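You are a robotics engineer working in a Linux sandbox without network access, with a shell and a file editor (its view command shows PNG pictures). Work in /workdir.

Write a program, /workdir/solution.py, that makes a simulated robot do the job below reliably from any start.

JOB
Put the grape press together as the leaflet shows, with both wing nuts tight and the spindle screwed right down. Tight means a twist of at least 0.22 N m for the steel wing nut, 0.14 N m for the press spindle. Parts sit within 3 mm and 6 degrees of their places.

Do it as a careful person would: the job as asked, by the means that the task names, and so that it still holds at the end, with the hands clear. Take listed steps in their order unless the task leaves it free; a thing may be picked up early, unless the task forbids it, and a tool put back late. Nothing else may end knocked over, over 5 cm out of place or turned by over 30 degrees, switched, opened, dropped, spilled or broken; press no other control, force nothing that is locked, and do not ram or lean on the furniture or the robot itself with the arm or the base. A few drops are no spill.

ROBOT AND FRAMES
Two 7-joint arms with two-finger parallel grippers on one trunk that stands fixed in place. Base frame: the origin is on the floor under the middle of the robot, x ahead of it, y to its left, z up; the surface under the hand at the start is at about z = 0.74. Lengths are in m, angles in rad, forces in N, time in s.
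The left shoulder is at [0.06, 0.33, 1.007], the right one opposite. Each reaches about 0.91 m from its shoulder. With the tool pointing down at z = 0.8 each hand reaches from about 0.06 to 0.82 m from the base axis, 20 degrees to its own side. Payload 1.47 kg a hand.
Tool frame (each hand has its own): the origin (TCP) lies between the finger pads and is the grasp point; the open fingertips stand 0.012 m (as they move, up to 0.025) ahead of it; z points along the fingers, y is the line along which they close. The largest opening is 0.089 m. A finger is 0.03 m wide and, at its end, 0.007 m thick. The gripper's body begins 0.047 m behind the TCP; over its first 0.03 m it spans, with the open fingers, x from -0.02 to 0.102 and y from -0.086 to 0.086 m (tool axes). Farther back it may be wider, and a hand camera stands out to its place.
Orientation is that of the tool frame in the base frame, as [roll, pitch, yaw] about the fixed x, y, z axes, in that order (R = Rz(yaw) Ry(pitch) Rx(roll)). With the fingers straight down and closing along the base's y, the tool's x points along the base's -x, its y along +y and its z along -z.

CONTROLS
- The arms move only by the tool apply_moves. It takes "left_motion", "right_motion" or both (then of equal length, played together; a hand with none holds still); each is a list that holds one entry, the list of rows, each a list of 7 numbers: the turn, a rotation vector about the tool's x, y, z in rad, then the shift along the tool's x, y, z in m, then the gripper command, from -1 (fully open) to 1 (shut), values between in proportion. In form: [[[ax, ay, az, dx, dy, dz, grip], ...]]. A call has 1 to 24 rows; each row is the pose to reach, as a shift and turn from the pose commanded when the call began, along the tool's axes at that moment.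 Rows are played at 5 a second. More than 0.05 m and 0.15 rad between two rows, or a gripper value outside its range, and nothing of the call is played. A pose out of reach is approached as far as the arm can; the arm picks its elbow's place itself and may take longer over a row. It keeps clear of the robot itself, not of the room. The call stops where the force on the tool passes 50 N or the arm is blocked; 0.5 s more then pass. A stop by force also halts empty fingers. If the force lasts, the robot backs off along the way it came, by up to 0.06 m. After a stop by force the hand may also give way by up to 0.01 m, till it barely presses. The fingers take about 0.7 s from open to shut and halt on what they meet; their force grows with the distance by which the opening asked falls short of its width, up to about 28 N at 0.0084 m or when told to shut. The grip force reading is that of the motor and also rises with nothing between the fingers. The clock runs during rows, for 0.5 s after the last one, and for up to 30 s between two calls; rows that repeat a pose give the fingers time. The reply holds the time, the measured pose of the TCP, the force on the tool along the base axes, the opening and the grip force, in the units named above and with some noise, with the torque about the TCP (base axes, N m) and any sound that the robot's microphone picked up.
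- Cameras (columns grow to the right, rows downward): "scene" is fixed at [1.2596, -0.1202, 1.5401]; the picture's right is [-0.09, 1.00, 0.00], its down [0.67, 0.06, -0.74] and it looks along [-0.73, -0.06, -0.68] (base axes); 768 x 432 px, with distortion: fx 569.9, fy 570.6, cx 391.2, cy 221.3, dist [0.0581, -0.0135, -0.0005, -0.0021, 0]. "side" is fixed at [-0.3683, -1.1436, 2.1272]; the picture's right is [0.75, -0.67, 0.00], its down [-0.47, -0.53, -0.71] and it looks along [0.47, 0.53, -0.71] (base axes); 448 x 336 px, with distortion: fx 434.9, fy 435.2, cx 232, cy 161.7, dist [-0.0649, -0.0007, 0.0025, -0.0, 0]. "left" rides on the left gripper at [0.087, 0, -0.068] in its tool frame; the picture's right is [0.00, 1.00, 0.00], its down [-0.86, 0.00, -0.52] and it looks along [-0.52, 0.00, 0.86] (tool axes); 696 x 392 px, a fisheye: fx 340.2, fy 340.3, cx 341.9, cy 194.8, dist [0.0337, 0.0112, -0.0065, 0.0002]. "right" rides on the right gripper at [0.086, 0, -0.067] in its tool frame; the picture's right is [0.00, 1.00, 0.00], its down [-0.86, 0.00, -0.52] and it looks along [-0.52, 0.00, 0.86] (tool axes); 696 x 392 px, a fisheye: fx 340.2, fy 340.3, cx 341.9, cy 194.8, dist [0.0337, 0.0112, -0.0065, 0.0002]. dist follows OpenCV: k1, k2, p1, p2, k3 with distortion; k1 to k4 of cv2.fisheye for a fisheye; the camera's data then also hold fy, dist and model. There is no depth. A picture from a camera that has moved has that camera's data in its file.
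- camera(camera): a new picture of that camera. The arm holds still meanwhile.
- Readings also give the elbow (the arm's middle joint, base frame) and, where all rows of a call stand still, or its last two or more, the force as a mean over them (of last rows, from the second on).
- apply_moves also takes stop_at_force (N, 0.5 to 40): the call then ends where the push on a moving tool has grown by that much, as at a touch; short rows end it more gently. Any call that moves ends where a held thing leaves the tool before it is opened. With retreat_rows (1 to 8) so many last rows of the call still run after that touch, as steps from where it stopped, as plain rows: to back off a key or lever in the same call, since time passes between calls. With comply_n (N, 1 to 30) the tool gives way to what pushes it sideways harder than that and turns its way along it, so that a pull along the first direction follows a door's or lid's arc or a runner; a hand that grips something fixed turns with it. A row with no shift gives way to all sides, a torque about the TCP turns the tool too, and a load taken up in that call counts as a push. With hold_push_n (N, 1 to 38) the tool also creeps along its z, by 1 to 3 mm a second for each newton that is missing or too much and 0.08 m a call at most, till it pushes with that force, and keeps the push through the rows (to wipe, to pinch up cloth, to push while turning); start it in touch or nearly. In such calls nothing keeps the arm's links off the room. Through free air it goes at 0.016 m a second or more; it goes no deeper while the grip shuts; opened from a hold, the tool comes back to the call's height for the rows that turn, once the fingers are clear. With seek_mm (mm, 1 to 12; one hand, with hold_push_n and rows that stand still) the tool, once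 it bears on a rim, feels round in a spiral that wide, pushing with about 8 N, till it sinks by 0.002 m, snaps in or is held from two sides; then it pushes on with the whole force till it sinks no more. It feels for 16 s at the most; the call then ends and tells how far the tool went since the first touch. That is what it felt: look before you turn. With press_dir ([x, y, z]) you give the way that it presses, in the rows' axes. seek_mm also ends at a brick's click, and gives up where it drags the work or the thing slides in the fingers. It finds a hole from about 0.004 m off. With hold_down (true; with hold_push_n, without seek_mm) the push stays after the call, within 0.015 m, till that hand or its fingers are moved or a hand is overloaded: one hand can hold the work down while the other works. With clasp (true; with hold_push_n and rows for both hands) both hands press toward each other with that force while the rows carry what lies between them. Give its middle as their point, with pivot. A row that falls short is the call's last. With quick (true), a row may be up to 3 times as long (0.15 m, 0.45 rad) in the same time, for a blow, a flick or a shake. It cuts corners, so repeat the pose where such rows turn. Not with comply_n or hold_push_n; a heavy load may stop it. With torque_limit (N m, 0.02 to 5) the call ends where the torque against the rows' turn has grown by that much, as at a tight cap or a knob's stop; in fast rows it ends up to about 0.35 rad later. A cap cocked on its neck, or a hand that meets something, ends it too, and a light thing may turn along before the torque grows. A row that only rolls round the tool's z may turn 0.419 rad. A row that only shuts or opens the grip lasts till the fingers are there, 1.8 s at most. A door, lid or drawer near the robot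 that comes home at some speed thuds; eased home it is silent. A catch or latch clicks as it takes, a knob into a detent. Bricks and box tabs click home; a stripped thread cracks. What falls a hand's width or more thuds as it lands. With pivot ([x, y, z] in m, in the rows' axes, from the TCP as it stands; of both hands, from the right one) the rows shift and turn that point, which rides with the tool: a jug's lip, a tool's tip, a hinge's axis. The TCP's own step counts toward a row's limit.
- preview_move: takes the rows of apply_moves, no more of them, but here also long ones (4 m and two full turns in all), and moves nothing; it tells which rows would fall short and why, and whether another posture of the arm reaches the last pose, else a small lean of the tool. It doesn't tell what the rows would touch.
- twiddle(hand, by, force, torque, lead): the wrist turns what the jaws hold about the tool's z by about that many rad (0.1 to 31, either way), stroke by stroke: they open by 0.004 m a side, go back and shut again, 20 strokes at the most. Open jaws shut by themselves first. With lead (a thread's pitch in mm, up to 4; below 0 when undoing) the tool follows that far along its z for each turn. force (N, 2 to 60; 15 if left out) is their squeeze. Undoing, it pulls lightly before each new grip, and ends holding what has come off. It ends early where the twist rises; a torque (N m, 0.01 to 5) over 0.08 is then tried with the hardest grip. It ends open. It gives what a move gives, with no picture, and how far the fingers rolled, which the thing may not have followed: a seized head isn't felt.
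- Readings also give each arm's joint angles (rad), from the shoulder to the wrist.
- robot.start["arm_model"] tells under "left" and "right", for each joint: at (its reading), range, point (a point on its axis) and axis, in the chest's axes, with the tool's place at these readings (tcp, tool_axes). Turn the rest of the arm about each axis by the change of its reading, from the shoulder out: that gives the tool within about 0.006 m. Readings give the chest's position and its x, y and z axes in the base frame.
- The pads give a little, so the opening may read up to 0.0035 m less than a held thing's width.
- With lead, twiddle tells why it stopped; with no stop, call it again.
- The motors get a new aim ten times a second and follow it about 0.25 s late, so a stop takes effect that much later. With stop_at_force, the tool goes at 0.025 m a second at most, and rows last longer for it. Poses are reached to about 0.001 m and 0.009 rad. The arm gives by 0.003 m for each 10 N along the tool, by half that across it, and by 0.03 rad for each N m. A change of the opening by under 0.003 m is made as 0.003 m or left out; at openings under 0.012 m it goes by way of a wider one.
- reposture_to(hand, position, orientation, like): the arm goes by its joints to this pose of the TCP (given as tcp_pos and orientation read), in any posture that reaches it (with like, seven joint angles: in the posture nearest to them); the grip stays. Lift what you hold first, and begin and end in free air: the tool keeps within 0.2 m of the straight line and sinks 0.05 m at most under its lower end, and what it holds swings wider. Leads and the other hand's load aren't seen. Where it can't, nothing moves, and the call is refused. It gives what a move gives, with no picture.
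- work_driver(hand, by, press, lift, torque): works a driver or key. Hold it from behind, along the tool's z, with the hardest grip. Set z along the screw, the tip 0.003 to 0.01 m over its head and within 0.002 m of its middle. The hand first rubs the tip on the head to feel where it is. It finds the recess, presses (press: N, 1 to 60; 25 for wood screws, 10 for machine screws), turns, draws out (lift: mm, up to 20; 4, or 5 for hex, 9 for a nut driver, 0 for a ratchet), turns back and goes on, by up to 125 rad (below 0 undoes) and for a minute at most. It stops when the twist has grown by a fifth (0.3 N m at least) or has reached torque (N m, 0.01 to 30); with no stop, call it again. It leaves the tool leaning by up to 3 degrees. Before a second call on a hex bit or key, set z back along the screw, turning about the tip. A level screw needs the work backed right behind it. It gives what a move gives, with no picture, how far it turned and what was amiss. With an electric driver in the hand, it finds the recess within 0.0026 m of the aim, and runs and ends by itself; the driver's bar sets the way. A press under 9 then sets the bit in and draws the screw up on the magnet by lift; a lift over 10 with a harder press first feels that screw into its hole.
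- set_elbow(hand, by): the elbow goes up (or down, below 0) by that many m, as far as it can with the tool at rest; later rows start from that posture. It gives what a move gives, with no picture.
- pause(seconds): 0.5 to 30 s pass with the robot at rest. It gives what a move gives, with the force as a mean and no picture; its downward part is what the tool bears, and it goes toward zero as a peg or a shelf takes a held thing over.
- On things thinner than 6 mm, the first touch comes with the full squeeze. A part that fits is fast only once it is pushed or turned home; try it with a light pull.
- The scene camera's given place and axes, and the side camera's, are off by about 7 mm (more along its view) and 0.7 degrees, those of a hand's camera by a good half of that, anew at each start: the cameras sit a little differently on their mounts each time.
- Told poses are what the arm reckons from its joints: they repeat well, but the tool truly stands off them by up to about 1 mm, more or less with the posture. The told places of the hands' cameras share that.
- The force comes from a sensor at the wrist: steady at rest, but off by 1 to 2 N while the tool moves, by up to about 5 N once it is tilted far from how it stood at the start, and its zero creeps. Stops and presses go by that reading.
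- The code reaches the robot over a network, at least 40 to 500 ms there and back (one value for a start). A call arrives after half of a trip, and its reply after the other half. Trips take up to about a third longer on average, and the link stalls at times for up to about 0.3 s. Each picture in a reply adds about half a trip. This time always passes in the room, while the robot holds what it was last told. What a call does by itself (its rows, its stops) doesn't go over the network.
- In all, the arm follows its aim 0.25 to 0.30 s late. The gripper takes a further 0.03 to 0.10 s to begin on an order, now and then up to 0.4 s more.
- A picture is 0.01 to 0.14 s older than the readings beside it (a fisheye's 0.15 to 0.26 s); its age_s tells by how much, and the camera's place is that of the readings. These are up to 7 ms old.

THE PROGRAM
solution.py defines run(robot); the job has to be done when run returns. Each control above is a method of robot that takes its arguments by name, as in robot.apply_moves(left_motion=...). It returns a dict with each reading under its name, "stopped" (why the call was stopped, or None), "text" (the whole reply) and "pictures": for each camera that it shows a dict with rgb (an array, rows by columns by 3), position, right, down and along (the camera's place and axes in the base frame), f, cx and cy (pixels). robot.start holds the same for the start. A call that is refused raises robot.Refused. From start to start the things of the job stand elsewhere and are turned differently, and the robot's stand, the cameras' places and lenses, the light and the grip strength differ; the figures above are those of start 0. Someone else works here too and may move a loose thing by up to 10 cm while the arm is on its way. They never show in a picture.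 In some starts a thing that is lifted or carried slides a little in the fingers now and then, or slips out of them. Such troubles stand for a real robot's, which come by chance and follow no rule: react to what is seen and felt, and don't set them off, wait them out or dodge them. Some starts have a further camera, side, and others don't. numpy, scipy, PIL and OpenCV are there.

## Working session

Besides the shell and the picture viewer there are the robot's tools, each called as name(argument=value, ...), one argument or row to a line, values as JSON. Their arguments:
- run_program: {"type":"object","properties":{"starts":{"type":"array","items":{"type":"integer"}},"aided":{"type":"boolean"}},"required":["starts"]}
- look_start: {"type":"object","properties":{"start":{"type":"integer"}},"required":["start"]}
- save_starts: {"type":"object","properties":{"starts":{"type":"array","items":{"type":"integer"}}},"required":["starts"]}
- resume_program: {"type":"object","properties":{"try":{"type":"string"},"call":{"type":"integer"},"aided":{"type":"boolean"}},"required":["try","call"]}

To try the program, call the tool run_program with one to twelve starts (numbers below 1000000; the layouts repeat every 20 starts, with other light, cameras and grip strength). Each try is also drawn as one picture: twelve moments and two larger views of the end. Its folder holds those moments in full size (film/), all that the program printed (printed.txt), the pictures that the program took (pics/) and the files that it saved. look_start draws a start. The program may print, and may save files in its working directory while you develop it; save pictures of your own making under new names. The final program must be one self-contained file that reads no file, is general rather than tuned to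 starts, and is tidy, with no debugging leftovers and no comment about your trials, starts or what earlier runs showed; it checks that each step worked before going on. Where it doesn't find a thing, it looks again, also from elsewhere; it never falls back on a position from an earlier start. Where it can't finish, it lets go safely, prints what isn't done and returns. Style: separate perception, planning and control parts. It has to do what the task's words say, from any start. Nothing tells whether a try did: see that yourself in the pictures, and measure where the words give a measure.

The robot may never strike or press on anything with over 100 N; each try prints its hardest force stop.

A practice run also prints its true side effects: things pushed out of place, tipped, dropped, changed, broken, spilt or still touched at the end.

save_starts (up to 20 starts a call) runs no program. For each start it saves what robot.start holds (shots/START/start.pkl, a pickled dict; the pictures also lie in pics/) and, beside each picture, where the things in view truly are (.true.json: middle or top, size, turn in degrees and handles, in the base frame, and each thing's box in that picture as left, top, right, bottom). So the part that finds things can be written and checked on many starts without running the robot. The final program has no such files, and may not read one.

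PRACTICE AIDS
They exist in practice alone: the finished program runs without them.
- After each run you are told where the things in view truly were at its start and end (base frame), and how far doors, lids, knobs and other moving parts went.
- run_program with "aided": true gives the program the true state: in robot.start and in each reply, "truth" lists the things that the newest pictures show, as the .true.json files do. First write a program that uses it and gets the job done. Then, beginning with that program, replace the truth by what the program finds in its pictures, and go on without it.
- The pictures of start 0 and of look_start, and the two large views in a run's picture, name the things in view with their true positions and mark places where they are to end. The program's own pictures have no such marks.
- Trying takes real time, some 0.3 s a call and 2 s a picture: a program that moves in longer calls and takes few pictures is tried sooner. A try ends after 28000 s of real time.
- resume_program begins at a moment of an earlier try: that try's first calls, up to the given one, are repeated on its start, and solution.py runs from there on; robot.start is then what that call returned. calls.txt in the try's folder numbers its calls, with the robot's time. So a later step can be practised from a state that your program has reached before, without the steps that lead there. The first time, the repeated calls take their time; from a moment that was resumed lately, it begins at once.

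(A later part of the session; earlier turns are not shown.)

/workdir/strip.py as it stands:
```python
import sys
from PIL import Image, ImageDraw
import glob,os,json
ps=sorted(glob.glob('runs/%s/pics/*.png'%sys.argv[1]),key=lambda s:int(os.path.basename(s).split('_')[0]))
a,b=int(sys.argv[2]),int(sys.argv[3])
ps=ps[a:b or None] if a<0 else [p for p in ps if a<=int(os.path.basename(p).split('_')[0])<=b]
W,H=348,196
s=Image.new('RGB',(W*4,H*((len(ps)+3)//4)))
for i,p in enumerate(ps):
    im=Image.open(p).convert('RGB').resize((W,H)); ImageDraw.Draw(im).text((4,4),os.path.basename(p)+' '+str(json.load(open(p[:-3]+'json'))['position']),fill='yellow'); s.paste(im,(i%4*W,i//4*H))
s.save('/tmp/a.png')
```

View /tmp/a1.png

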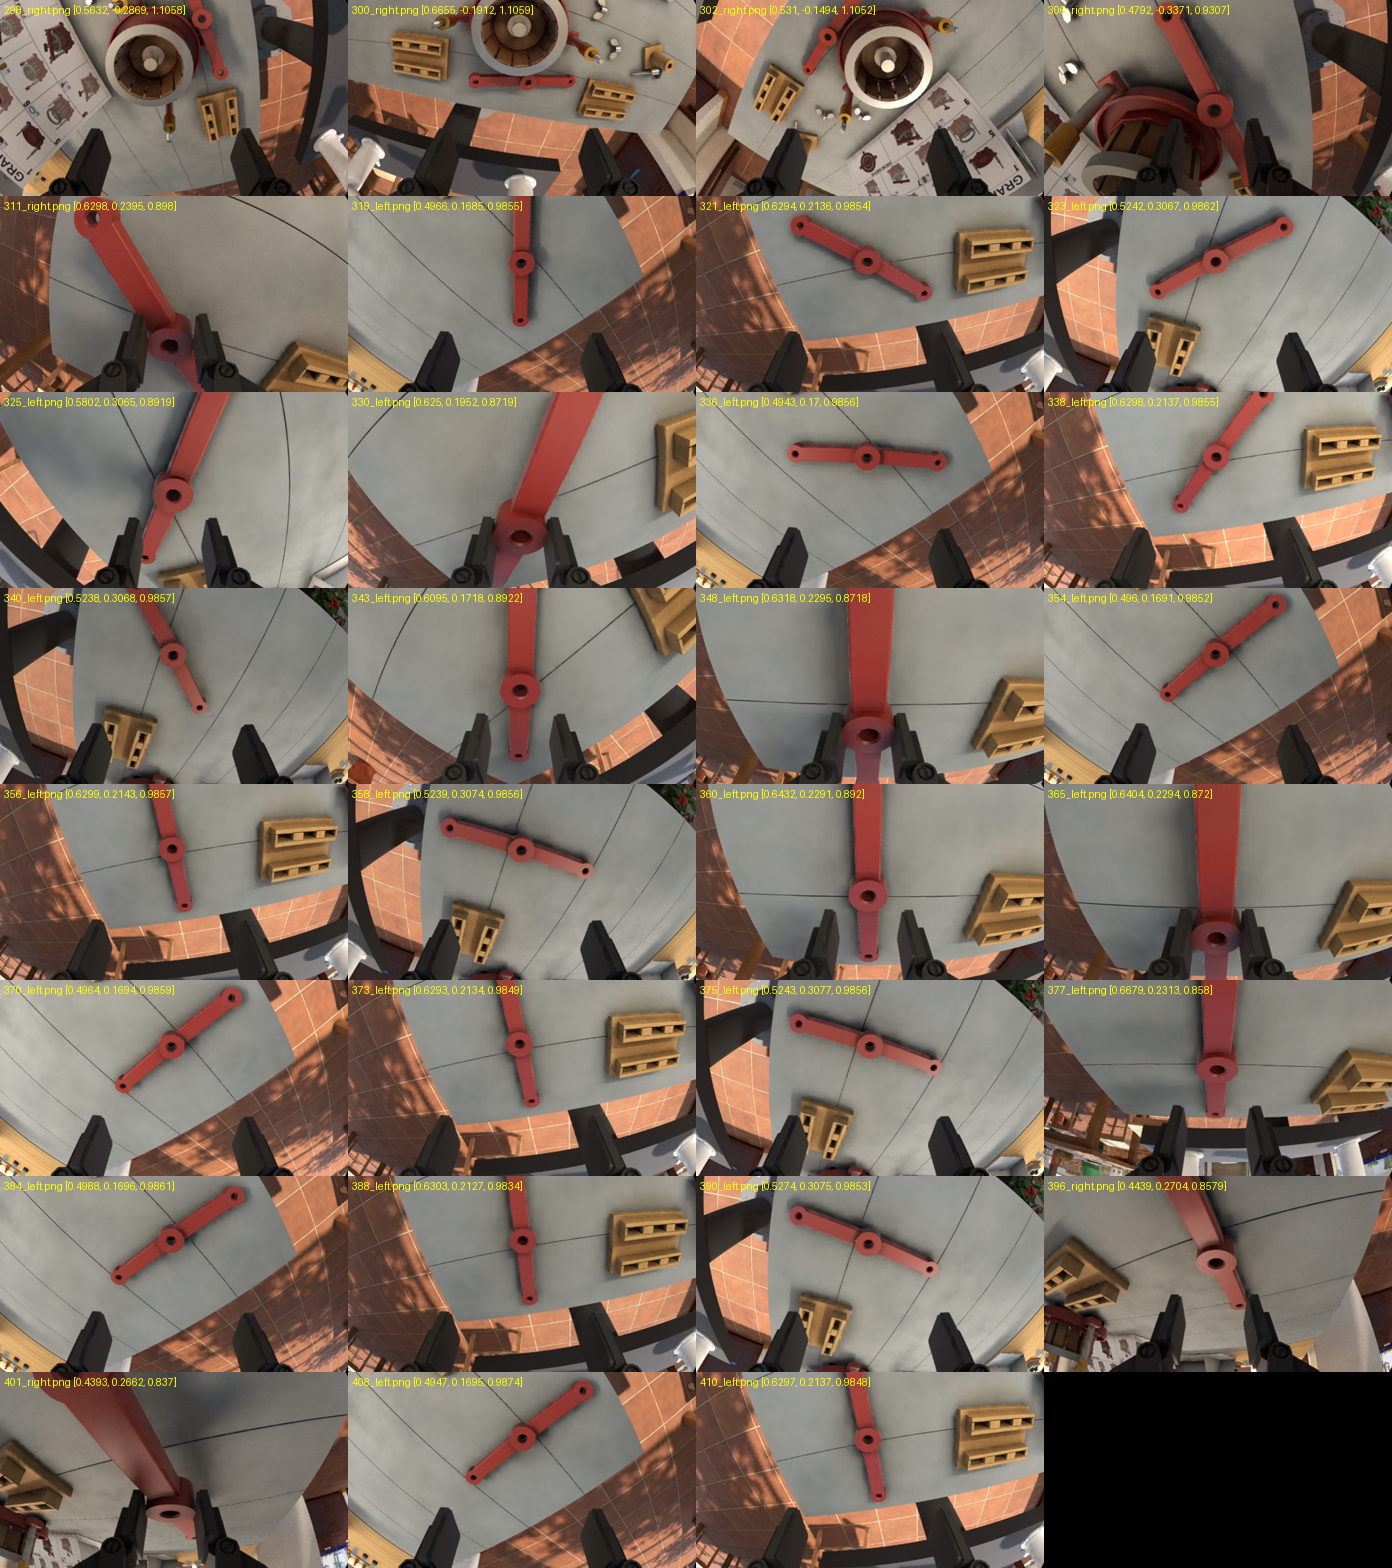

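```bash
cd /workdir && cat src/p2_models.py
```

```text
# ======================================================================================================================
# Models: the hand, and the things of the job (in metres; each thing stands on z = 0 of its own frame)
# ======================================================================================================================

TABLE = 0.74
UPRIGHT = np.eye(4)
GREY, WARM, RED = range(3)
FULL_OPENING = 0.0888
GAP = 0.0045                # between a pad and a thing, while the hand comes and goes

POST_Y = 0.106
POST_TIP = 0.1725
POST_SHOULDER = 0.11
POCKET_RADIUS = 0.058
POCKET_MOUTH = 0.0487
BASE_FLOOR = 0.03
FOOT_RADIUS = 0.08
STAVE_HEIGHT = 0.085
HOOP_SKIRT = 0.013
COLLAR_HEIGHT = 0.03
YOKE_HEIGHT = 0.016
HUB_HEIGHT = 0.022
SLOTS = [shift(x, y, 0.014) for x in (-0.048, 0, 0.048) for y in (-0.03, 0.03)]


def fingertip(opening):
    """How far the fingertips stand ahead of the TCP: the fingers swing on links."""
    return -0.03 + math.sqrt(0.055 ** 2 - (opening / 2 - 0.0089) ** 2)


def hand_boxes(opening, tip):
    """The hand as boxes in the tool's frame, each as its lowest and its highest corner."""
    half = opening / 2
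    finger = np.array([((-0.015, half, tip - 0.04), (0.015, half + 0.007, tip)),
                       ((-0.012, half, tip - 0.04), (0.012, half + 0.013, tip - 0.01)),
                       ((-0.018, half, -0.06), (0.018, half + 0.021, tip - 0.035)),
                       ((-0.012, half, -0.08), (0.012, half + 0.047, tip - 0.062))])
    body = np.array([((-0.02, -0.052, -0.07), (0.02, 0.052, -0.047)),
                     ((-0.039, -0.052, -0.16), (0.039, 0.052, -0.07)),
                     ((-0.054, -0.018, -0.125), (0, 0.018, -0.083)),
                     ((0.03, -0.016, -0.135), (0.09, 0.016, -0.09)),
                     ((0.074, -0.016, -0.105), (0.112, 0.016, -0.06)),
                     ((-0.046, -0.046, -0.29), (0.046, 0.046, -0.16))])
    return np.concatenate([finger, np.sort(finger * (1, -1, 1), 1), body])


def finger_screens(opening):
    """What the fingers hide from the hand's own camera, with a margin."""
    boxes = hand_boxes(opening, fingertip(opening))[:9] + np.array([[-0.001], [0.001]])
    return [box(*corners.T) for corners in boxes]


class Grip:
    """A way to hold a thing: the tool's pose in the thing's frame.

    The pads close along closing on the point, which lies bite behind the fingertips and aside from their middle.
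    The fingers point along toward, swung by lean about the closing line, away from the camera's side.
    cant is how the thing is to be tipped when this grip stands it on the table, to keep the pads off the top.
    The fingers hold it if they halt at least or wider.
    """

    def __init__(self, point, closing, toward, width, bite, lean=0.0, aside=0.0, cost=0.0, cant=None, gap=GAP):
        axes = np.c_[np.cross(closing, toward), closing, toward] @ turned(-Y * lean)
        self.tool = pose(point, axes) @ shift(-aside, 0, bite - fingertip(width))
        self.width, self.cost, self.opening = width, cost, width + 2 * gap
        self.cant = np.eye(4) if cant is None else cant
        self.least = max(width - 0.003, 0.4 * width)
        self.boxes = hand_boxes(self.opening, fingertip(width))


class Kind:
    """A sort of thing: its solids and hue, the turns that leave it alike, its grips, and the ways it rests on a table.

    A thing that rolls is gripped alike however it has rolled. The highlights on a shiny one pass for edges.
    """

    def __init__(self, name, solids, hue, symmetry=1, grips=(), rests=(UPRIGHT,), step=0.004, reversible=False, rolls=False, shiny=False):
        self.name, self.solids, self.hue, self.step, self.reversible = name, solids, hue, step, reversible
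        self.symmetry, self.grips, self.rests, self.rolls, self.shiny = symmetry, list(grips), list(rests), rolls, shiny
        points = np.concatenate([solid.skin(step) for solid in solids])
        self.skin = points[np.unique(np.round(points / (0.7 * step)), axis=0, return_index=True)[1]]
        self.bounds = np.array([points.min(0), points.max(0)])
        self.middle = self.bounds.mean(0)
        self.radius = float(np.linalg.norm(points - self.middle, axis=1).max())
        self.girth = float(np.linalg.norm((points - self.middle)[:, :2], axis=1).max())
        self.turns = [turn(Z, 2 * math.pi * index / symmetry) for index in range(symmetry)]
        if reversible:
            self.turns += [like @ pose(2 * self.middle) @ turn(X, math.pi) for like in self.turns]
        self.core = few(self.skin + 0.002 * unit(self.middle - self.skin), 30)
        self.sketches = {}

    def sketch(self, eye):
        """Some points on the edges that show from about this eye, and their directions."""
        key = tuple(np.round(5 * unit(eye - self.middle)))
        if key not in self.sketches:
            points, along, _ = visible_edges(self.solids, self.middle + 0.3 * unit(np.array(key)), self.step * 0.75)
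            self.sketches[key] = few(points, 40 + int(400 * self.radius)), few(along, 40 + int(400 * self.radius))
        return self.sketches[key]

    def sides(self, frame):
        """The turns that bring each like side of a thing in this pose to the hand. They take the roll out of one that lies."""
        x, y, z = frame[2, :3]
        if not self.rolls or abs(z) > 0.7:
            return self.turns
        return [turn(Z, math.atan2(y, x) - math.pi / 2) @ like for like in self.turns if abs(like[0, 0]) > 0.999]

    def ups(self):
        """The thing's own directions that point up when it rests on a table without being overturned."""
        return np.array([(rest @ like)[2, :3] for rest in self.rests for like in self.turns if rest[2, 2] > -0.1])

    def distance(self, first, second):
        """How far the thing's farthest corner is apart in two poses."""
        corners = self.bounds[CORNERS, np.arange(3)]
        return min(np.linalg.norm(carry(first, corners) - carry(second @ like, corners), axis=1).max() for like in self.turns)

    def resting_turns(self, step, rests=None):
        """Rotations, about so many radians apart, in which the thing rests on a table."""
        spans = [(rest, 2 * math.pi / (self.symmetry if rest[2, 2] > 0.9 else 1 + self.reversible)) for rest in rests or self.rests]
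        return [turned(Z * yaw) @ rest[:3, :3] for rest, span in spans
                for yaw in np.linspace(0, span, math.ceil(span / step - 1e-6), endpoint=False)]

    def all_turns(self, arc):
        """Rotations that leave no point of the thing farther than about arc from the next one."""
        step, span = min(arc / self.radius, 0.5), 2 * math.pi / self.symmetry
        spins = np.linspace(0, span, math.ceil(span / max(min(arc / self.girth, 0.5), 0.27)), endpoint=False)
        return [turned(Z * yaw) @ turned(X * tilt) @ turned(Z * spin)
                for tilt in np.arange(0, math.pi / (1 + self.reversible) + step / 2, step)
                for yaw in np.linspace(0, 2 * math.pi, 1 + int(2 * math.pi * abs(math.sin(tilt)) / step), endpoint=False) for spin in spins]


def lying(height, dip=0.0):
    return shift(z=height) @ turn(X, math.pi / 2 + dip)


def twelve_sides(apothem):
    angles = np.arange(12) * math.pi / 6
    return np.c_[np.cos(angles), np.sin(angles)] * apothem / math.cos(math.pi / 12)


def base_solids():
    """The base's x points away from the spout."""
    solids = [Prism(twelve_sides(outer), BASE_FLOOR, POCKET_MOUTH, bore=inner / outer, lines="th")
              for inner, outer in ((0.0485, 0.0515), (0.0645, 0.0675))]
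    wedge = [(0.0545, -0.001), (0.0645, -0.0037), (0.0645, 0.0037), (0.0545, 0.001)]
    solids += [Prism(wedge, BASE_FLOOR, POCKET_MOUTH, turn(Z, index * math.pi / 6), lines="t") for index in range(12)]
    solids += [Cylinder(0.094, BASE_FLOOR, 0.0425, bore=0.0896, lines="thf"), Cylinder(0.094, 0.014, BASE_FLOOR, lines="b"),
               Cylinder(FOOT_RADIUS, 0, 0.014, lines=""), box((-0.118, -0.09), 0.011, (0.02, 0.036), lines="t")]
    for side in (1, -1):
        solids += [box(0.014, (side * 0.09, side * 0.12), (0.014, 0.031), lines="t"),
                   Cylinder(0.0078, 0.031, POST_SHOULDER, shift(y=side * POST_Y), lines="ts"),
                   Cylinder(0.0036, POST_SHOULDER, POST_TIP, shift(y=side * POST_Y), lines="ts")]
    return solids


def rack_solids():
    """A board with two rows of slots, between rails and blocks."""
    solids = [box(0.075, 0.05, (0, 0.012))]
    for side in (1, -1):
        solids += [box(0.066, (side * y - 0.0024, side * y + 0.0024), (0.012, 0.034), lines="tb") for y in (0.0204, 0.0396)]
        solids += [box(xs, (side * 0.0228, side * 0.0372), (0.012, 0.034), lines="t")
                   for xs in ((-0.066, -0.062), (-0.034, -0.014), (0.014, 0.034), (0.062, 0.066))]
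    return solids


def yoke_solids():
    solids = [Cylinder(0.0175, 0, HUB_HEIGHT, bore=0.0065)]
    for side in (1, -1):
        solids += [box((side * 0.013, side * 0.098), 0.011, (0, YOKE_HEIGHT), lines="tb"),
                   Cylinder(0.014, 0, YOKE_HEIGHT, shift(side * POST_Y), bore=0.005)]
    return solids


def nut_solids():
    wing = np.array([(8, 2), (21.5, 9.1), (24.4, 14.8), (23.9, 22.6), (18.1, 25.7), (11.1, 21.3), (7.4, 12.6)]) / 1000
    return [Cylinder(0.009, 0, 0.0125, bore=0.0049)] + [
        Prism(wing, -0.002, 0.002, turn(Z, angle) @ turn(X, math.pi / 2), lines="tb") for angle in (0, math.pi)]


def leaflet_solids():
    """A slanted sheet on a card, with its panels' frames, and rings that stand for its drawings."""
    slant = shift(z=0.004) @ turn(Y, -1.05)
    solids = [Prism([(0.004, 0), (0.18, 0), (0.145, 0.245)], -0.19, 0.19, turn(X, math.pi / 2), lines=""),
              box((0, 0.19), 0.21, (0, 0.003), lines=""), box((0, 0.3), 0.21, (-0.003, 0), slant, "t"),
              box((0.091, 0.18), 0.2, (0.0005, 0.0006), slant, "t")]
    drawings = [*itertools.product((0.125, 0.207), (0.148, 0.048, -0.052, -0.152)), (0.04, 0.15), (0.042, 0.022), (0.045, -0.128)]
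    return solids + [Cylinder(0.022, 0.0005, 0.0006, slant @ shift(*spot), bore=0.012, lines="th") for spot in drawings]


def from_above(point, closing, width, bite, leans, cost=0.0):
    return [Grip(point, closing, -Z, width, bite, lean, cost=cost + 2 * abs(lean)) for lean in leans]


def from_side(point, width, bite, leans=(0.0,), closing=X, cost=0.0):
    """Grips from above on a lying thing."""
    return [Grip(point, side * closing, np.cross(closing, Z), width, bite, lean, 0.02 * lean, cost + 2 * abs(lean))
            for lean in leans for side in (1, -1)]


def for_raising(point, width, bite, aside, closing=X, edge=0.0, tip=0.0):
    """Slanted grips on a lying thing, by a corner of the pads. They stand it up, tipped about an edge of its foot if need be."""
    cant = shift(y=-edge) @ turn(X, tip) @ shift(y=edge)
    return [Grip(point, side * closing, np.cross(closing, Z), width, bite, -side * 0.8, side * aside, 1 - 0.5 * side, cant)
            for side in (1, -1)]


def on_neck(height, depth, lean, cost, tilt=0.0):
    """Grips on the lying spindle's neck. The pads reach lowest at that height along it, so deep under its axis.

    lean swings the fingers toward its tip, tilt turns them about it.
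    """
    closing, toward = turned(Z * tilt) @ X, turned(Z * tilt) @ -Y
    return [Grip(Z * height + toward * depth, side * closing, toward, 0.02, 0.0, -side * lean, -side * np.sign(lean) * 0.015,
                 cost - 0.5 * side * lean) for side in (1, -1)]


LEANS = (0.0, -0.2, 0.2, -0.4, 0.4, -0.6)

BASE = Kind("base", base_solids(), RED)
LEAFLET = Kind("leaflet", leaflet_solids(), GREY, step=0.012)
STAND = Kind("stand", [box(0.03, 0.03, (0, 0.01)), Cylinder(0.016, 0.01, 0.075, bore=0.008, lines="tsh")], WARM, 4)
RACK = Kind("rack", rack_solids(), WARM, 2, step=0.005)

STAVE_GRIPS = from_above((0, 0, 0.079), Y, 0.01, 0.007, LEANS) + from_above((0, 0, 0.079), X, 0.024, 0.007, LEANS, 2.0)
STAVE = Kind("stave", [box(0.012, 0.005, (0, STAVE_HEIGHT))], WARM, 2,
             STAVE_GRIPS + for_raising((0, 0, 0.07), 0.024, 0.002, -0.0125) + for_raising((0, 0, 0.07), 0.01, 0.006, -0.009, Y)
             + from_side((0, 0, 0.0425), 0.024, 0.0035, cost=1.0) + from_side((0, 0, 0.068), 0.024, 0.0035, cost=1.5)
             + from_side((0, 0, 0.0425), 0.01, 0.005, closing=Y, cost=1.0),
             [UPRIGHT, lying(0.005), lying(0.012) @ turn(Z, math.pi / 2)], reversible=True)
FULL_RACK = Kind("rack of staves", RACK.solids + [solid for slot in SLOTS for solid in placed(STAVE.solids, slot)], WARM, 2)

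PLATE_GRIPS = from_above((0, 0, 0.054), Y, 0.023, 0.012, LEANS)
PLATE = Kind("plate", [Cylinder(0.047, 0, 0.012), Cylinder(0.0215, 0.012, 0.016, lines="t"),
                       Cylinder(0.0115, 0.016, 0.066, lines="ts")], WARM, 24, PLATE_GRIPS,
             [UPRIGHT, lying(0.0459, 0.58)], rolls=True)

HOOP_GRIPS = from_above((0, 0.0625, 0.01), Y, 0.016, 0.0075, (0.0,))
HOOP = Kind("hoop", [Cylinder(0.0705, HOOP_SKIRT, 0.016, bore=0.0558, lines="thf"),
                     Cylinder(0.0705, 0, HOOP_SKIRT, bore=0.067, lines="bs")], GREY, 24, HOOP_GRIPS)

COLLAR_GRIPS = from_above((0, 0, 0.02), Y, 0.022, 0.008, LEANS)
COLLAR = Kind("collar", [Cylinder(0.011, 0, COLLAR_HEIGHT, bore=0.005)], WARM, 24,
              COLLAR_GRIPS + for_raising((0, 0, 0.0235), 0.022, 0.006, -0.009, edge=0.011, tip=0.16)
              + from_side((0, 0, 0.015), 0.022, 0.005, LEANS[:5], cost=1.0),
              [UPRIGHT, lying(0.011)], reversible=True, rolls=True)

YOKE_GRIPS = [Grip((0, 0, 0.011), Y, -Z, 0.035, 0.007), Grip((0, 0, 0.013), Y, -Z, 0.035, 0.006, cost=1.0, gap=0.0025)]
YOKE = Kind("yoke", yoke_solids(), RED, 2, YOKE_GRIPS)

WING_GRIP = Grip((0, 0, 0.021), Y, -Z, 0.004, 0.003)
NUT = Kind("wing nut", nut_solids(), GREY, 2,
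           [WING_GRIP] + from_above((0, 0, 0.018), X, 0.049, 0.004, (0.0, -0.3, 0.3), 1.0)
           + for_raising((0, 0, 0.017), 0.049, 0.0055, -0.0098, edge=0.009, tip=0.3)
           + from_side((0, 0, 0.017), 0.049, 0.0045, (0.0, -0.25, 0.25, -0.49, 0.49))
           + [Grip((0, 0, 0.012), side * Z, -Y, 0.023, 0.0055, lean, cost=1.5) for side in (1, -1) for lean in (0.0, -0.15, 0.15)],
           [UPRIGHT, lying(0.009), lying(0.0138, 0.49)] + [lying(0.009) @ turn(Z, roll) for roll in (-0.29, 0.29)], 0.003)

HANDLE_GRIP = Grip((0, 0, 0.092), Y, -Z, 0.014, 0.005)
SPINDLE_GRIPS = on_neck(0.061, 0.0085, 0.85, 1.0)
SPINDLE = Kind("spindle", [Cylinder(0.0042, 0, 0.058, lines="bs"), Cylinder(0.01, 0.058, 0.084, lines="bs"),
                           box(0.026, 0.007, (0.084, 0.097))], GREY, 2,
               SPINDLE_GRIPS + on_neck(0.064, 0.0075, 0.0, 0.0) + on_neck(0.071, 0.0085, 0.35, 0.7) + on_neck(0.051, 0.0085, -0.35, 0.7)
               + on_neck(0.063, 0.0085, -0.85, 2.5) + on_neck(0.064, 0.0045, 0.0, 1.5, 0.2) + on_neck(0.064, 0.0045, 0.0, 1.5, -0.2),
               [lying(0.01)], rolls=True, shiny=True)

FINGERTIPS = Grip((0, 0, 0), Y, -Z, 0.0, 0.0, gap=0.0)


class Thread:
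    """How a thing is screwed: by which grip, how far the fingers open to pass it, its pitch, its way down, its last twist."""

    def __init__(self, grip, opening, pitch, travel, twist):
        self.grip, self.opening, self.pitch, self.travel, self.twist = grip, opening, pitch, travel, twist


class Seat:
    """A place in the press, as a pose in the base's frame, and how a thing is put there.

    The thing is brought to drop over its place. On the way it is looked at from rise higher, and may catch up to mouth higher;
    the opening is then felt for within seek_mm. On a thread, height is how far it has yet to go down, and started tells
    that the thread has taken it.
    """

    def __init__(self, kind, place, grips, rise, mouth, drop=0.0, thread=None, seek_mm=2):
        self.kind, self.place, self.grips, self.rise, self.mouth, self.drop = kind, place, grips, rise, mouth, drop
        self.thread, self.seek_mm = thread, seek_mm
        self.thing, self.height, self.attempts = None, 0.0, 0
        self.started = self.tight = self.done = False

    def holds(self, offset, higher=0.0):
        """Whether a thing with this pose in the place's frame sits in the seat, or at most so much higher."""
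        for like in self.kind.turns:
            frame = offset @ like
            x, y, z = carry(frame, self.kind.middle) - self.kind.middle
            if (math.hypot(x, y) < 0.003 and (-0.006 if self.thread else -0.004) < z < 0.004 + higher and frame[2, 2] > math.cos(0.1)
                    and (self.thread or abs(yaw_of(frame)) < 0.14)):
                return True
        return False

    def reckon(self, seen):
        """Sets height by the one that is seen. A thing not yet turned stands on the thread's start, or has slid right past it."""
        if not self.started:
            self.started = seen > self.thread.travel / 2
            seen = self.thread.travel * self.started
        self.height = float(np.clip(seen, 0, self.thread.travel))


def leaflet_steps():
    """The seats of each step; those of one step may be filled in any order. The first six pockets lie away from the spout."""
    pockets = [Seat(STAVE, turn(Z, angle) @ shift(POCKET_RADIUS, 0, BASE_FLOOR) @ turn(Z, math.pi / 2), STAVE_GRIPS, 0.1, 0.019)
               for angle in np.radians(np.arange(-75, 285, 30))]
    posts = [shift(y=side * POST_Y) for side in (1, -1)]
    yoke = POST_SHOULDER + COLLAR_HEIGHT
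    stud, hub = Thread(WING_GRIP, 0.06, 0.00125, 0.008, 0.33), Thread(HANDLE_GRIP, 0.064, 0.0025, 0.011, 0.2)
    return [[Seat(PLATE, shift(z=BASE_FLOOR), PLATE_GRIPS, 0.04, 0.019)], pockets[:6], pockets[6:],
            [Seat(HOOP, shift(z=BASE_FLOOR + STAVE_HEIGHT - HOOP_SKIRT), HOOP_GRIPS, 0.03, 0.006, 0.011)],
            [Seat(COLLAR, post @ shift(z=POST_SHOULDER), COLLAR_GRIPS, 0.078, POST_TIP - POST_SHOULDER) for post in posts],
            [Seat(YOKE, shift(z=yoke) @ turn(Z, math.pi / 2), YOKE_GRIPS, 0.048, POST_TIP - yoke)],
            [Seat(NUT, post @ shift(z=yoke + YOKE_HEIGHT), [WING_GRIP], 0.028, 0.0085, stud.travel, stud) for post in posts],
            [Seat(SPINDLE, shift(z=yoke + HUB_HEIGHT - 0.058), SPINDLE_GRIPS, 0.054, 0.044, 0.018, hub, 4)]]
```

```bash
cd /workdir && python3 strip.py 039_start242 250 312; cat dev.py; cat dry.py | head -80; cat src/p3c_scene.py; sed -n 115,240p src/p3d_finder.py
```

```text
"""dev helpers: loads the src parts into this namespace"""
import glob, json, pickle, os, sys, time
from PIL import Image, ImageDraw
for _f in sorted(glob.glob('/workdir/src/p*.py')):
    exec(compile(open(_f).read(), _f, 'exec'))
def note(*w): print(*w)
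_vi=View.__init__
def _vinit(s,p,*a): _vi(s,p,*a); s.rgb=np.asarray(p['rgb'],np.uint8)
View.__init__=_vinit
np.set_printoptions(precision=4, suppress=True, linewidth=160)
def br(a,g=0.7): return (255*(np.asarray(a)/255.)**g).astype(np.uint8)
def sheet(ims,cols,path='v/a.png'):
    ims=[Image.fromarray(i) if isinstance(i,np.ndarray) else i for i in ims]
    w=max(i.width for i in ims);h=max(i.height for i in ims)
    W=Image.new('RGB',(w*cols,h*((len(ims)+cols-1)//cols)))
    for k,i in enumerate(ims): W.paste(i,((k%cols)*w,(k//cols)*h))
    W.save(path)
def picture(path):
    path=path.replace('.png','').replace('.json','')
    d=json.load(open(path+'.json')); d['rgb']=np.array(Image.open(path+'.png').convert('RGB')); return d
def draw(view,bodies,k=3,size=None,g=0.7,pad=12,dots=True):
    uv=[view.project(carry(b.seen_frame(view),b.outline(view)[0])) for b in bodies]
    allp=np.concatenate(uv)
    if len(allp)==0: allp=np.array([[0,0],[695,391]])
    lo=(allp.min(0)-pad).astype(int); hi=(allp.max(0)+pad).astype(int)
    if size:
        c=(lo+hi)/2; h=int(max(hi-lo)/2); lo=(c-h).astype(int); hi=lo+2*h; k=size/(2*h)
    im=Image.fromarray(br(view.rgb,g)).crop((*lo,*hi)); im=im.resize((int(round(im.width*k)),int(round(im.height*k))),Image.BICUBIC); d=ImageDraw.Draw(im)
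    if dots:
      for i,p in enumerate(uv):
        for u,v in (p-lo+0.5)*k: d.rectangle((u-0.5,v-0.5,u+0.5,v+0.5),fill=[(0,255,0),(0,255,255),(255,255,0),(255,0,255)][i%4])
    return im
def energy(solids,frames_views,step=0.0015):
    "sum of edge contrast on the model's outline"
    tot=0;n=0
    for frame,v in frames_views:
        b=Body(solids,frame,np.ones(6),step=step); P,T=b.outline(v)
        if not len(P): continue
        P=carry(frame,P);T=T@frame[:3,:3].T
        a=v.project(P); nn=unit(v.project(P+1e-4*T)-a)[:,::-1]*(1,-1)
        ch=(v.read(v.tone,(a+nn*0.7)[None])-v.read(v.tone,(a-nn*0.7)[None]))[0]
        m=ch.mean(-1); c=np.sqrt(m**2+3*np.sum((ch-m[:,None])**2,-1))
        tot+=np.sum(c/(c+0.3)); n+=len(c)
    return tot/max(n,1)
def tune(make,dims,frames_views,span=0.002,rounds=2,keys=None):
    "coordinate search of dimensions"
    dims=dict(dims)
    for r in range(rounds):
        for k in keys or dims:
            xs=dims[k]+np.linspace(-span,span,9)/(1+2*r)
            e=np.array([energy(make(**{**dims,k:x}),frames_views) for x in xs]); i=int(e.argmax())
            x=xs[i]
            if 0<i<8: x+=(xs[1]-xs[0])*0.5*(e[i-1]-e[i+1])/(e[i-1]-2*e[i]+e[i+1])
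            dims[k]=round(float(x),5)
    return dims
def readlog(run):
    out=[]; f=open(f'{run}/log.pkl','rb')
    while True:
        try: out.append(pickle.load(f))
        except EOFError: break
    files=sorted(glob.glob(f'{run}/pics/*.png'),key=lambda p:int(os.path.basename(p).split('_')[0]))
    by={}
    for p in files: by.setdefault(p.split('_')[-1][:-4],[]).append(p)
    for name,kw,rep in out:
        for c,p in rep.get('pictures',{}).items(): p['file']=by[c].pop(0) if by.get(c) else None
    return out
def logviews(run,mounts=None,sel=None):
    "list of (call index, side, View)"
    mounts=mounts or {'left':Mount(),'right':Mount()}; out=[]; last=None
    for i,(name,kw,rep) in enumerate(readlog(run)):
        if 'left_tcp_pos' in rep: last=rep
        for c,p in rep.get('pictures',{}).items():
            if c in mounts and (sel is None or i in sel):
                p=dict(p); p['rgb']=np.array(Image.open(p['file']).convert('RGB'))
                tool=pose(last[c+'_tcp_pos'],Rotation.from_euler('xyz',last[c+'_orientation']).as_matrix())
                v=View(p,mounts[c],tool,placed(finger_screens(last[c+'_width']),tool)); v.opening=last[c+'_width']; v.call=i; v.side=c; out.append(v)
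    return out
def logviews(run,mounts=None,sel=None,cam=None):
    "Views of a run; view.tool from the camera's place"
    mounts=mounts or {'left':Mount(),'right':Mount()}; out=[]; last=None
    L=readlog(run)
    files=sorted(glob.glob(f'{run}/pics/*.png'),key=lambda p:int(os.path.basename(p).split('_')[0]))
    for c in ('left','right'):
        ps=[r['pictures'][c] for n,k,r in L if c in r.get('pictures',{})]; fs=[f for f in files if f.endswith(c+'.png')]
        for p,f in zip(ps[::-1],fs[::-1]): p['file']=f
    for i,(name,kw,rep) in enumerate(L):
        if 'left_tcp_pos' in rep: last=rep
        for c,p in rep.get('pictures',{}).items():
            call=rep.get('call',i)
            if c in mounts and (sel is None or call in sel) and p.get('file'):
                p=dict(p); p['rgb']=np.array(Image.open(p['file']).convert('RGB'))
                tool=pose(last[c+'_tcp_pos'],Rotation.from_euler('xyz',last[c+'_orientation']).as_matrix())
                v=View(p,mounts[c],tool,[]); v.reading=tool
                if cam: v.tool=v.told@inverse(cam[c])
                v.screens=placed(finger_screens(last[c+'_width']),v.tool); v.opening=last[c+'_width']; v.call=call; v.side=c; out.append(v)
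    return out
def states(run):
    f=open(f'{run}/states.pkl','rb'); st=[]
    def un(x):
        if isinstance(x,tuple): return np.array(x[1])
        if isinstance(x,list): return [un(v) for v in x]
        if isinstance(x,dict): return {k:un(v) for k,v in x.items()}
        return x
    while True:
        try: st.append(un(pickle.load(f)))
        except EOFError: return st
KINDS={k.name:k for k in list(globals().values()) if isinstance(k,Kind)}
def loadrun(run,sel=None,state=-1):
    "scene and views, calibrated as in the run's state"
    S=states(run)[state]; M={};cam={}
    for h,d in zip(('left','right'),S['arms']):
        M[h]=Mount(); M[h].error=d['error']; a=object.__new__(Arm); a.pairs=d['pairs']; cam[h]=a.camera_on_tool()
    sc=Scene(); sc.ground=S['ground'].astype(np.float32)
    for n,f,done in S['things']: t=Thing(KINDS[n],f); t.fitted=done; sc.things.append(t)
    return sc,logviews(run,M,sel,cam)
def truth(n):
    T={}
    for f in glob.glob(f'/workdir/shots/{n%20}/pics/*.true.json'):
        for t in json.load(open(f))['things']: T[(t['name'],tuple(t['centre']))]=t
    return list(T.values())
def survey(n,run='022'):
    "views by side, tool poses as the program would have them"
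    M={'left':Mount(),'right':Mount()}; S=states(f'runs/{run}_start{n}')[0]; cam={}
    for h,d in zip(('left','right'),S['arms']):
        a=object.__new__(Arm); a.pairs=d['pairs']; cam[h]=a.camera_on_tool()
    V=[v for v in logviews(f'runs/{run}_start{n}',M,None,cam) if 0<v.call<=S['call']]
    return M,V
def calsurvey(n):
    M,V=survey(n); f,e=pickle.load(open(f'/workdir/v/cal{n}.pkl','rb'))
    for h in M: M[h].error=e[h]
    return f,M,V
def overlay(view,things,k=1,g=0.7):
    im=Image.fromarray(br(view.rgb,g)); im=im.resize((int(im.width*k),int(im.height*k)),Image.BICUBIC); d=ImageDraw.Draw(im)
    for i,t in enumerate(things):
        p=view.project(visible_edges(placed(t.kind.solids,t.frame),view.eye,0.004,view.screens)[0])
        for u,v in (p[view.inside(p)]+0.5)*k: d.point((u,v),fill=[(0,255,0),(0,255,255),(255,255,0),(255,0,255)][i%4])
    return im
def loadscene(n):
    sc=Scene(); sc.things=[Thing(KINDS[k],f) for k,f in pickle.load(open(f'/workdir/v/scene{n}.pkl','rb'))]; return sc
def closeup(V,kind,frame,count=3,size=200,dots=True,screens=()):
    pts=carry(frame,kind.core); vs=sorted([v for v in V if v.inside(v.project(pts),10).all() and not any(s.hides(pts,v.eye).any() for s in v.screens)],key=lambda v:np.linalg.norm(v.eye-pts.mean(0)))[:count]
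    return [draw(v,[Body(kind.solids,frame,np.ones(6),screens=screens)],size=size,dots=dots) for v in vs]+[Image.new('RGB',(size,size))]*(count-len(vs))
"""dry run of the dev build with mocked perception"""
import sys,os,pickle,numpy as np,time
sys.path.insert(0,'/workdir'); os.makedirs('/tmp/dry%s'%sys.argv[1],exist_ok=True); os.chdir('/tmp/dry%s'%sys.argv[1])
import solution as S, fake
n=int(sys.argv[1]); job=None
class F(fake.Fake):
    strokes=0
    def apply_moves(s,**kw):
        r=super().apply_moves(**kw); h=[h for h in('left','right') if h+'_motion' in kw][0]; rows=np.array(kw[h+'_motion'][0])
        T=S.pose(r[h+'_tcp_pos'],S.Rotation.from_euler('xyz',r[h+'_orientation']).as_matrix()); k=[a for a in job.hands.arms if a.side==h][0].kinematics
        j=k.solve(T)
        if j is None: print('UNREACHABLE',T[:3,3])
        else: r[h+'_joint angles']=s.st[h+'_joint angles']=j.tolist()
        if rows[-1,6]>.999 and s.want: r[h+'_width']=s.st[h+'_width']=s.want
        if 'torque_limit' in kw:
            s.strokes+=1
            if s.strokes%10==0: r['stopped']='torque'; s.tw=0.1
        elif getattr(s,'tw',0) and rows[-1,6]>.999: s.tw+=.04; r[h+'_ft_torque']=[0,0,s.tw]
        else: s.tw=0
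        return r
f=F(n); f.want=0
def survey(self):
    global job; job=self; self.hands.make_ready()
    for k,fr in pickle.load(open(f'/workdir/v/scene{n}.pkl','rb')):
        k=S._KINDS[k]
        self.scene.things+=[S.Thing(S.RACK,fr)]+[S.Thing(S.STAVE,fr@s) for s in S.SLOTS] if k is S.FULL_RACK else [S.Thing(k,fr)]
    self.scene.note_ground()
    for arm in self.hands.arms[::-1]: self.hands.look_around(self.scene.base.frame[:3,3]+S.Z*.05,arm)
S.Job.survey=survey
S.Finder.__init__=lambda s,*a:None
S.Finder.polish=lambda s,k,fr,*a:(.9,fr)
S.Finder.on_axis=lambda s,k,fr,*a:(.9,fr@S.shift(z=.008 if a[2] and not any(x.tight and not x.done for st in job.steps for x in st) else 0))
S.find_closely=lambda s,v,t:(.9,t.frame)
S.find_in_hand=lambda v,k,h:(.9,h)
S.follow_carriers=lambda *a:None
S.find_near=lambda sc,v,t:(.9,t.frame)
S.Scene.refine=lambda s,T,*a:[(t.frame,.9) for t in T]
p=S.Hands.pinch
def pinch(s,tool,grip,name): f.want=grip.width; p(s,tool,grip,name)
S.Hands.pinch=pinch
q=S.Hands.screw
def screw(s,seat,tool): f.want=seat.thread.grip.width; return q(s,seat,tool)
S.Hands.screw=screw
t=time.time(); S.run(f); print('sim',f.st['time'],'cpu',time.time()-t)


# ======================================================================================================================
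# Perception: what is where
# ======================================================================================================================

class Thing:
    """A thing of some kind, and its pose. A fitted one is in the press."""

    def __init__(self, kind, frame):
        self.kind, self.frame = kind, frame
        self.fitted, self.seen_close = False, False

    @property
    def middle(self):
        return carry(self.frame, self.kind.middle)


class Scene:
    """The things on the table, as far as they are known."""

    def __init__(self, things=()):
        self.things = list(things)
        self.ground = np.zeros((0, 2), np.float32)

    def without(self, *things):
        return Scene(thing for thing in self.things if thing not in things)

    def of(self, kind):
        return [thing for thing in self.things if thing.kind is kind]

    def loose(self, kind):
        return [thing for thing in self.of(kind) if not thing.fitted]

    def in_press(self, thing):
        return apart(pose(thing.middle), self.base.frame) < FOOT_RADIUS

    def strays(self, kind):
        return [thing for thing in self.loose(kind) if self.in_press(thing)]

    @property
    def base(self):
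        return self.of(BASE)[0]

    def riders(self, carrier):
        """What goes along when a thing is moved: the base's fitted parts, or the staves in a rack's slots."""
        if carrier.kind is RACK:
            slots = np.array([carry(carrier.frame @ slot, STAVE.middle) for slot in SLOTS])
            return [stave for stave in self.loose(STAVE) if np.linalg.norm(slots - stave.middle, axis=1).min() < 0.008]
        return [thing for thing in self.things if thing.fitted and carrier.kind is BASE]

    def move(self, carrier, frame):
        for rider in self.riders(carrier):
            rider.frame = frame @ inverse(carrier.frame) @ rider.frame
        carrier.frame = frame

    def note_ground(self):
        """The table reaches at least as far as the things that stand on it."""
        points = np.concatenate([carry(thing.frame, thing.kind.skin[::20]) for thing in self.things])
        self.ground = cv2.convexHull(points[points[:, 2] < TABLE + 0.02, :2].astype(np.float32))

    def on_ground(self, point, margin):
        return cv2.pointPolygonTest(self.ground, (float(point[0]), float(point[1])), True) > margin

    def overlap(self, kind, frame, without=None):
        """How deep a thing in this pose would stand in the table or a known thing, and what share of it would be in such things."""
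        points, middle = carry(frame, few(kind.skin, 300)), carry(frame, kind.middle)
        depths, deepest = np.full(len(points), -1.0), -lowest_point(kind, frame)
        for thing in self.things:
            if thing is not without and np.linalg.norm(thing.middle - middle) < thing.kind.radius + kind.radius:
                own, other = carry(inverse(thing.frame), points), carry(inverse(frame) @ thing.frame, few(thing.kind.skin, 300))
                depths = np.max([depths] + [-solid.distance(own) for solid in thing.kind.solids], 0)
                deepest = max(deepest, *(-solid.distance(other).min() for solid in kind.solids))
        return max(deepest, depths.max()), np.mean(depths > 0.001)

    def clashes(self, kind, frame, without=None):
        depth, share = self.overlap(kind, frame, without)
        return depth > 0.0055 or share > 0.2

    def bears(self, kind, frame):
        """Whether there is something right under a thing in this pose."""
        (depth, share), (lower_depth, lower_share) = (self.overlap(kind, shift(z=-drop) @ frame) for drop in (0, 0.006))
        return lower_depth > max(depth, 0) + 0.001 or lower_share > share + 0.02

    def screens(self, hidden, eyes):
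        """The solids of the other things that may hide a thing from one of the eyes."""
        solids = []
        for thing in self.things:
            for eye in eyes if thing is not hidden else ():
                sight = hidden.middle - eye
                share = np.clip((thing.middle - eye) @ sight / (sight @ sight), 0, 1)
                if np.linalg.norm(thing.middle - eye - share * sight) < thing.kind.radius + hidden.kind.radius:
                    solids += placed(thing.kind.solids, thing.frame)
                    break
        return solids

    def refine(self, things, views, doubt, reaches=(4, 3, 2, 1.5, 1), mounts=()):
        """For each thing: its pose as the views show it, and the share of its outline that they bear out.

        doubt tells how far it may be off, along and about level and upright axes.
        """
        levels, eyes = [pose(thing.middle) for thing in things], [view.eye for view in views]
        bodies = [Body(placed(thing.kind.solids, inverse(level) @ thing.frame), level, doubt, screens=self.screens(thing, eyes))
                  for thing, level in zip(things, levels)]
        fit(list(itertools.product(bodies, views)), reaches, mounts)
        return [(body.frame @ inverse(level) @ thing.frame, body.support) for thing, level, body in zip(things, levels, bodies)]


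# ======================================================================================================================
# Perception: the whole table, the cameras' mounts, and things that have moved
# ======================================================================================================================

INVENTORY = (FULL_RACK, FULL_RACK, HOOP, PLATE, YOKE, STAND, LEAFLET, COLLAR, COLLAR, SPINDLE, NUT, NUT)


def align_mounts(clues, frame):
    """Sets the mounts so that all views agree on the base. Gives its pose."""
    marks, seen = few(BASE.skin, 12), []
    for entry in clues:
        points = carry(frame, BASE.core)
        if entry.sees(points, entry.view.project(points)).mean() > 0.7:
            turns = [turned(Z * yaw) @ frame[:3, :3] for yaw in (-0.04, 0, 0.04)]
            own = best(match(BASE, [entry], carry(frame, BASE.middle), 0.02, 0.002, turns, (-0.016, 0.016)))[1]
            seen.append((entry.view, entry.view.project(carry(own, marks))))
    mounts = list(dict.fromkeys(view.mount for view, _ in seen))

    def adopt(values):
        for mount, error in zip(mounts, values[3:].reshape(-1, 6)):
            mount.error = error * mount.doubt
        return shift(*values[:2] / 100) @ frame @ turn(Z, values[2] / 10)

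    def misses(values):
        points = carry(adopt(values), marks)
        return np.concatenate([(view.project(points) - pixels).ravel() / 3 for view, pixels in seen] + [values[3:]])

    return adopt(least_squares(misses, np.zeros(3 + 6 * len(mounts)), loss="soft_l1").x) if seen else frame


def calibrate(scene, views):
    """Fits the mounts and the large parts to the views, all at once."""
    things = [thing for thing in scene.things if thing.kind in (BASE, HOOP, PLATE, YOKE)]
    mounts = list(dict.fromkeys(view.mount for view in views))
    for thing, (frame, _) in zip(things, scene.refine(things, views, RESTING, (4, 3, 2, 1.5, 1, 1), mounts)):
        thing.frame = frame


def calibrate_each(scene, views):
    """Fits each mount anew to its own views alone, so that neither arm's errors bend the other's."""
    for mount in dict.fromkeys(view.mount for view in views):
        own = [view for view in views if view.mount is mount]
        scene.base.frame = align_mounts([Clues(view) for view in own], scene.base.frame)
        calibrate(scene, own)


def find_base(scene, views):
    """Finds the base in views whose mounts are not yet known, and the mounts by it. Tells whether it did."""
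    finder = Finder(scene, views)
    for frame in finder.propose(BASE, WORKPLACE, 0.006, BASE.resting_turns(0.08), 3):
        frame = align_mounts(finder.clues, frame)
        spout = level_grid(around(-0.108 * X, 0.008), 0.004, 0.03)[0]
        frame = max((frame, frame @ turn(Z, math.pi)),
                    key=lambda side: sum(entry.sample(carry(side, spout), 1)[:, BINS + RED].mean() for entry in finder.clues))
        draft = Scene([Thing(BASE, frame)])
        calibrate(draft, views)
        if finder.rate(BASE, draft.base.frame) > LIKELY:
            scene.things += draft.things
            return True
    return False


def take_stock(scene, views, kinds):
    """Adds things of these kinds to the scene. Gives the kinds that the views do not show."""
    finder, missing = Finder(scene, views), []
    for kind in kinds:
        if kind is LEAFLET:
            behind = scene.base.frame[:2, 3] + np.array([(0.2, -0.3), (0.45, 0.3)])
            rating, frame = best(finder.at_rest(kind, behind, 6, [turned(Z * yaw) for yaw in np.arange(-0.7, 0.7, 0.035)]))
        else:
            rating, frame = finder.anywhere(kind, WORKPLACE, LIKELY)
        note("  stock", kind.name, "%.2f" % rating, frame[:3, 3], "%.2f" % yaw_of(frame), frame[2, :3])
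        if rating < (0.6 if kind is LEAFLET else 1) * LIKELY:
            missing.append(kind)
        elif kind is FULL_RACK:
            finder.enter([Thing(RACK, frame)] + [Thing(STAVE, frame @ slot) for slot in SLOTS])
        else:
            finder.enter([Thing(kind, frame)])
    scene.note_ground()
    return missing


def follow_carriers(scene, views, point, carriers):
    """Finds those of the carriers that are near a point anew, each as one piece with what it carries."""
    for carrier in carriers:
        if np.linalg.norm((carrier.middle - point)[:2]) < carrier.kind.radius + 0.02:
            parts = [carrier, *scene.riders(carrier)]
            whole = Kind("whole", [solid for part in parts for solid in placed(part.kind.solids, inverse(carrier.frame) @ part.frame)],
                         carrier.kind.hue)
            finder = Finder(scene.without(*parts), views)
            rating, frame = finder.polish(whole, carrier.frame, 0.003, RESTING)
            if rating < LIKELY:
                turns = [turned(Z * yaw) @ carrier.frame[:3, :3] for yaw in np.arange(-0.8, 0.81, 0.05)]
                rating, frame = best([(rating, frame)] + finder.at_rest(whole, around(carrier.middle, 0.11), 3, turns))
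            note("  carrier", carrier.kind.name, "%.2f" % rating, 1000 * (frame - carrier.frame)[:3, 3])
            if rating > FAINT:
                scene.move(carrier, frame)


def find_closely(scene, view, thing):
    """The rated pose of a thing that should be about where it was.

    A stave in a rack is placed by the whole rack. A single view is misled by a shiny thing, and by the press around one
    that is in it: the pose of these is only rated.
    """
    in_rack = any(thing in scene.riders(rack) for rack in scene.of(RACK))
    follow_carriers(scene, [view], thing.middle, scene.of(RACK) if in_rack else [])
    finder, pivot = Finder(scene.without(thing), [view]), pose(thing.middle)
    if in_rack or thing.kind.shiny or scene.in_press(thing):
        return finder.rate(thing.kind, thing.frame), thing.frame
    yaws = (0, -0.35, 0.35) if thing.kind.symmetry < 4 and thing.kind.girth < 0.03 else (0,)
    return best(finder.polish(thing.kind, pivot @ turn(Z, yaw) @ inverse(pivot) @ thing.frame, 0.002, RESTING) for yaw in yaws)


def find_near(scene, views, thing):
    """The best rated pose of a thing that was last at its pose in the scene, and may have been moved or dropped."""
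    kind, finder = thing.kind, Finder(scene.without(thing), views)
    slots = [rack.frame @ slot for rack in scene.of(RACK) for slot in SLOTS if kind is STAVE]
    slots = [slot for slot in slots if apart(slot, thing.frame) < 0.125 and not finder.scene.clashes(kind, slot)]
    rated = finder.at_rest(kind, around(thing.middle, 0.125)) + [(finder.rate(kind, slot), slot) for slot in slots]
    if best(rated)[0] >= SURE and not kind.shiny:
        return best(rated)
    area, height = around(thing.middle, 0.09), min(lowest_point(kind, thing.frame), 0.17)
    starts = [thing.frame, *slots] + [frame for _, frame in ranked(rated)[:2]]
```

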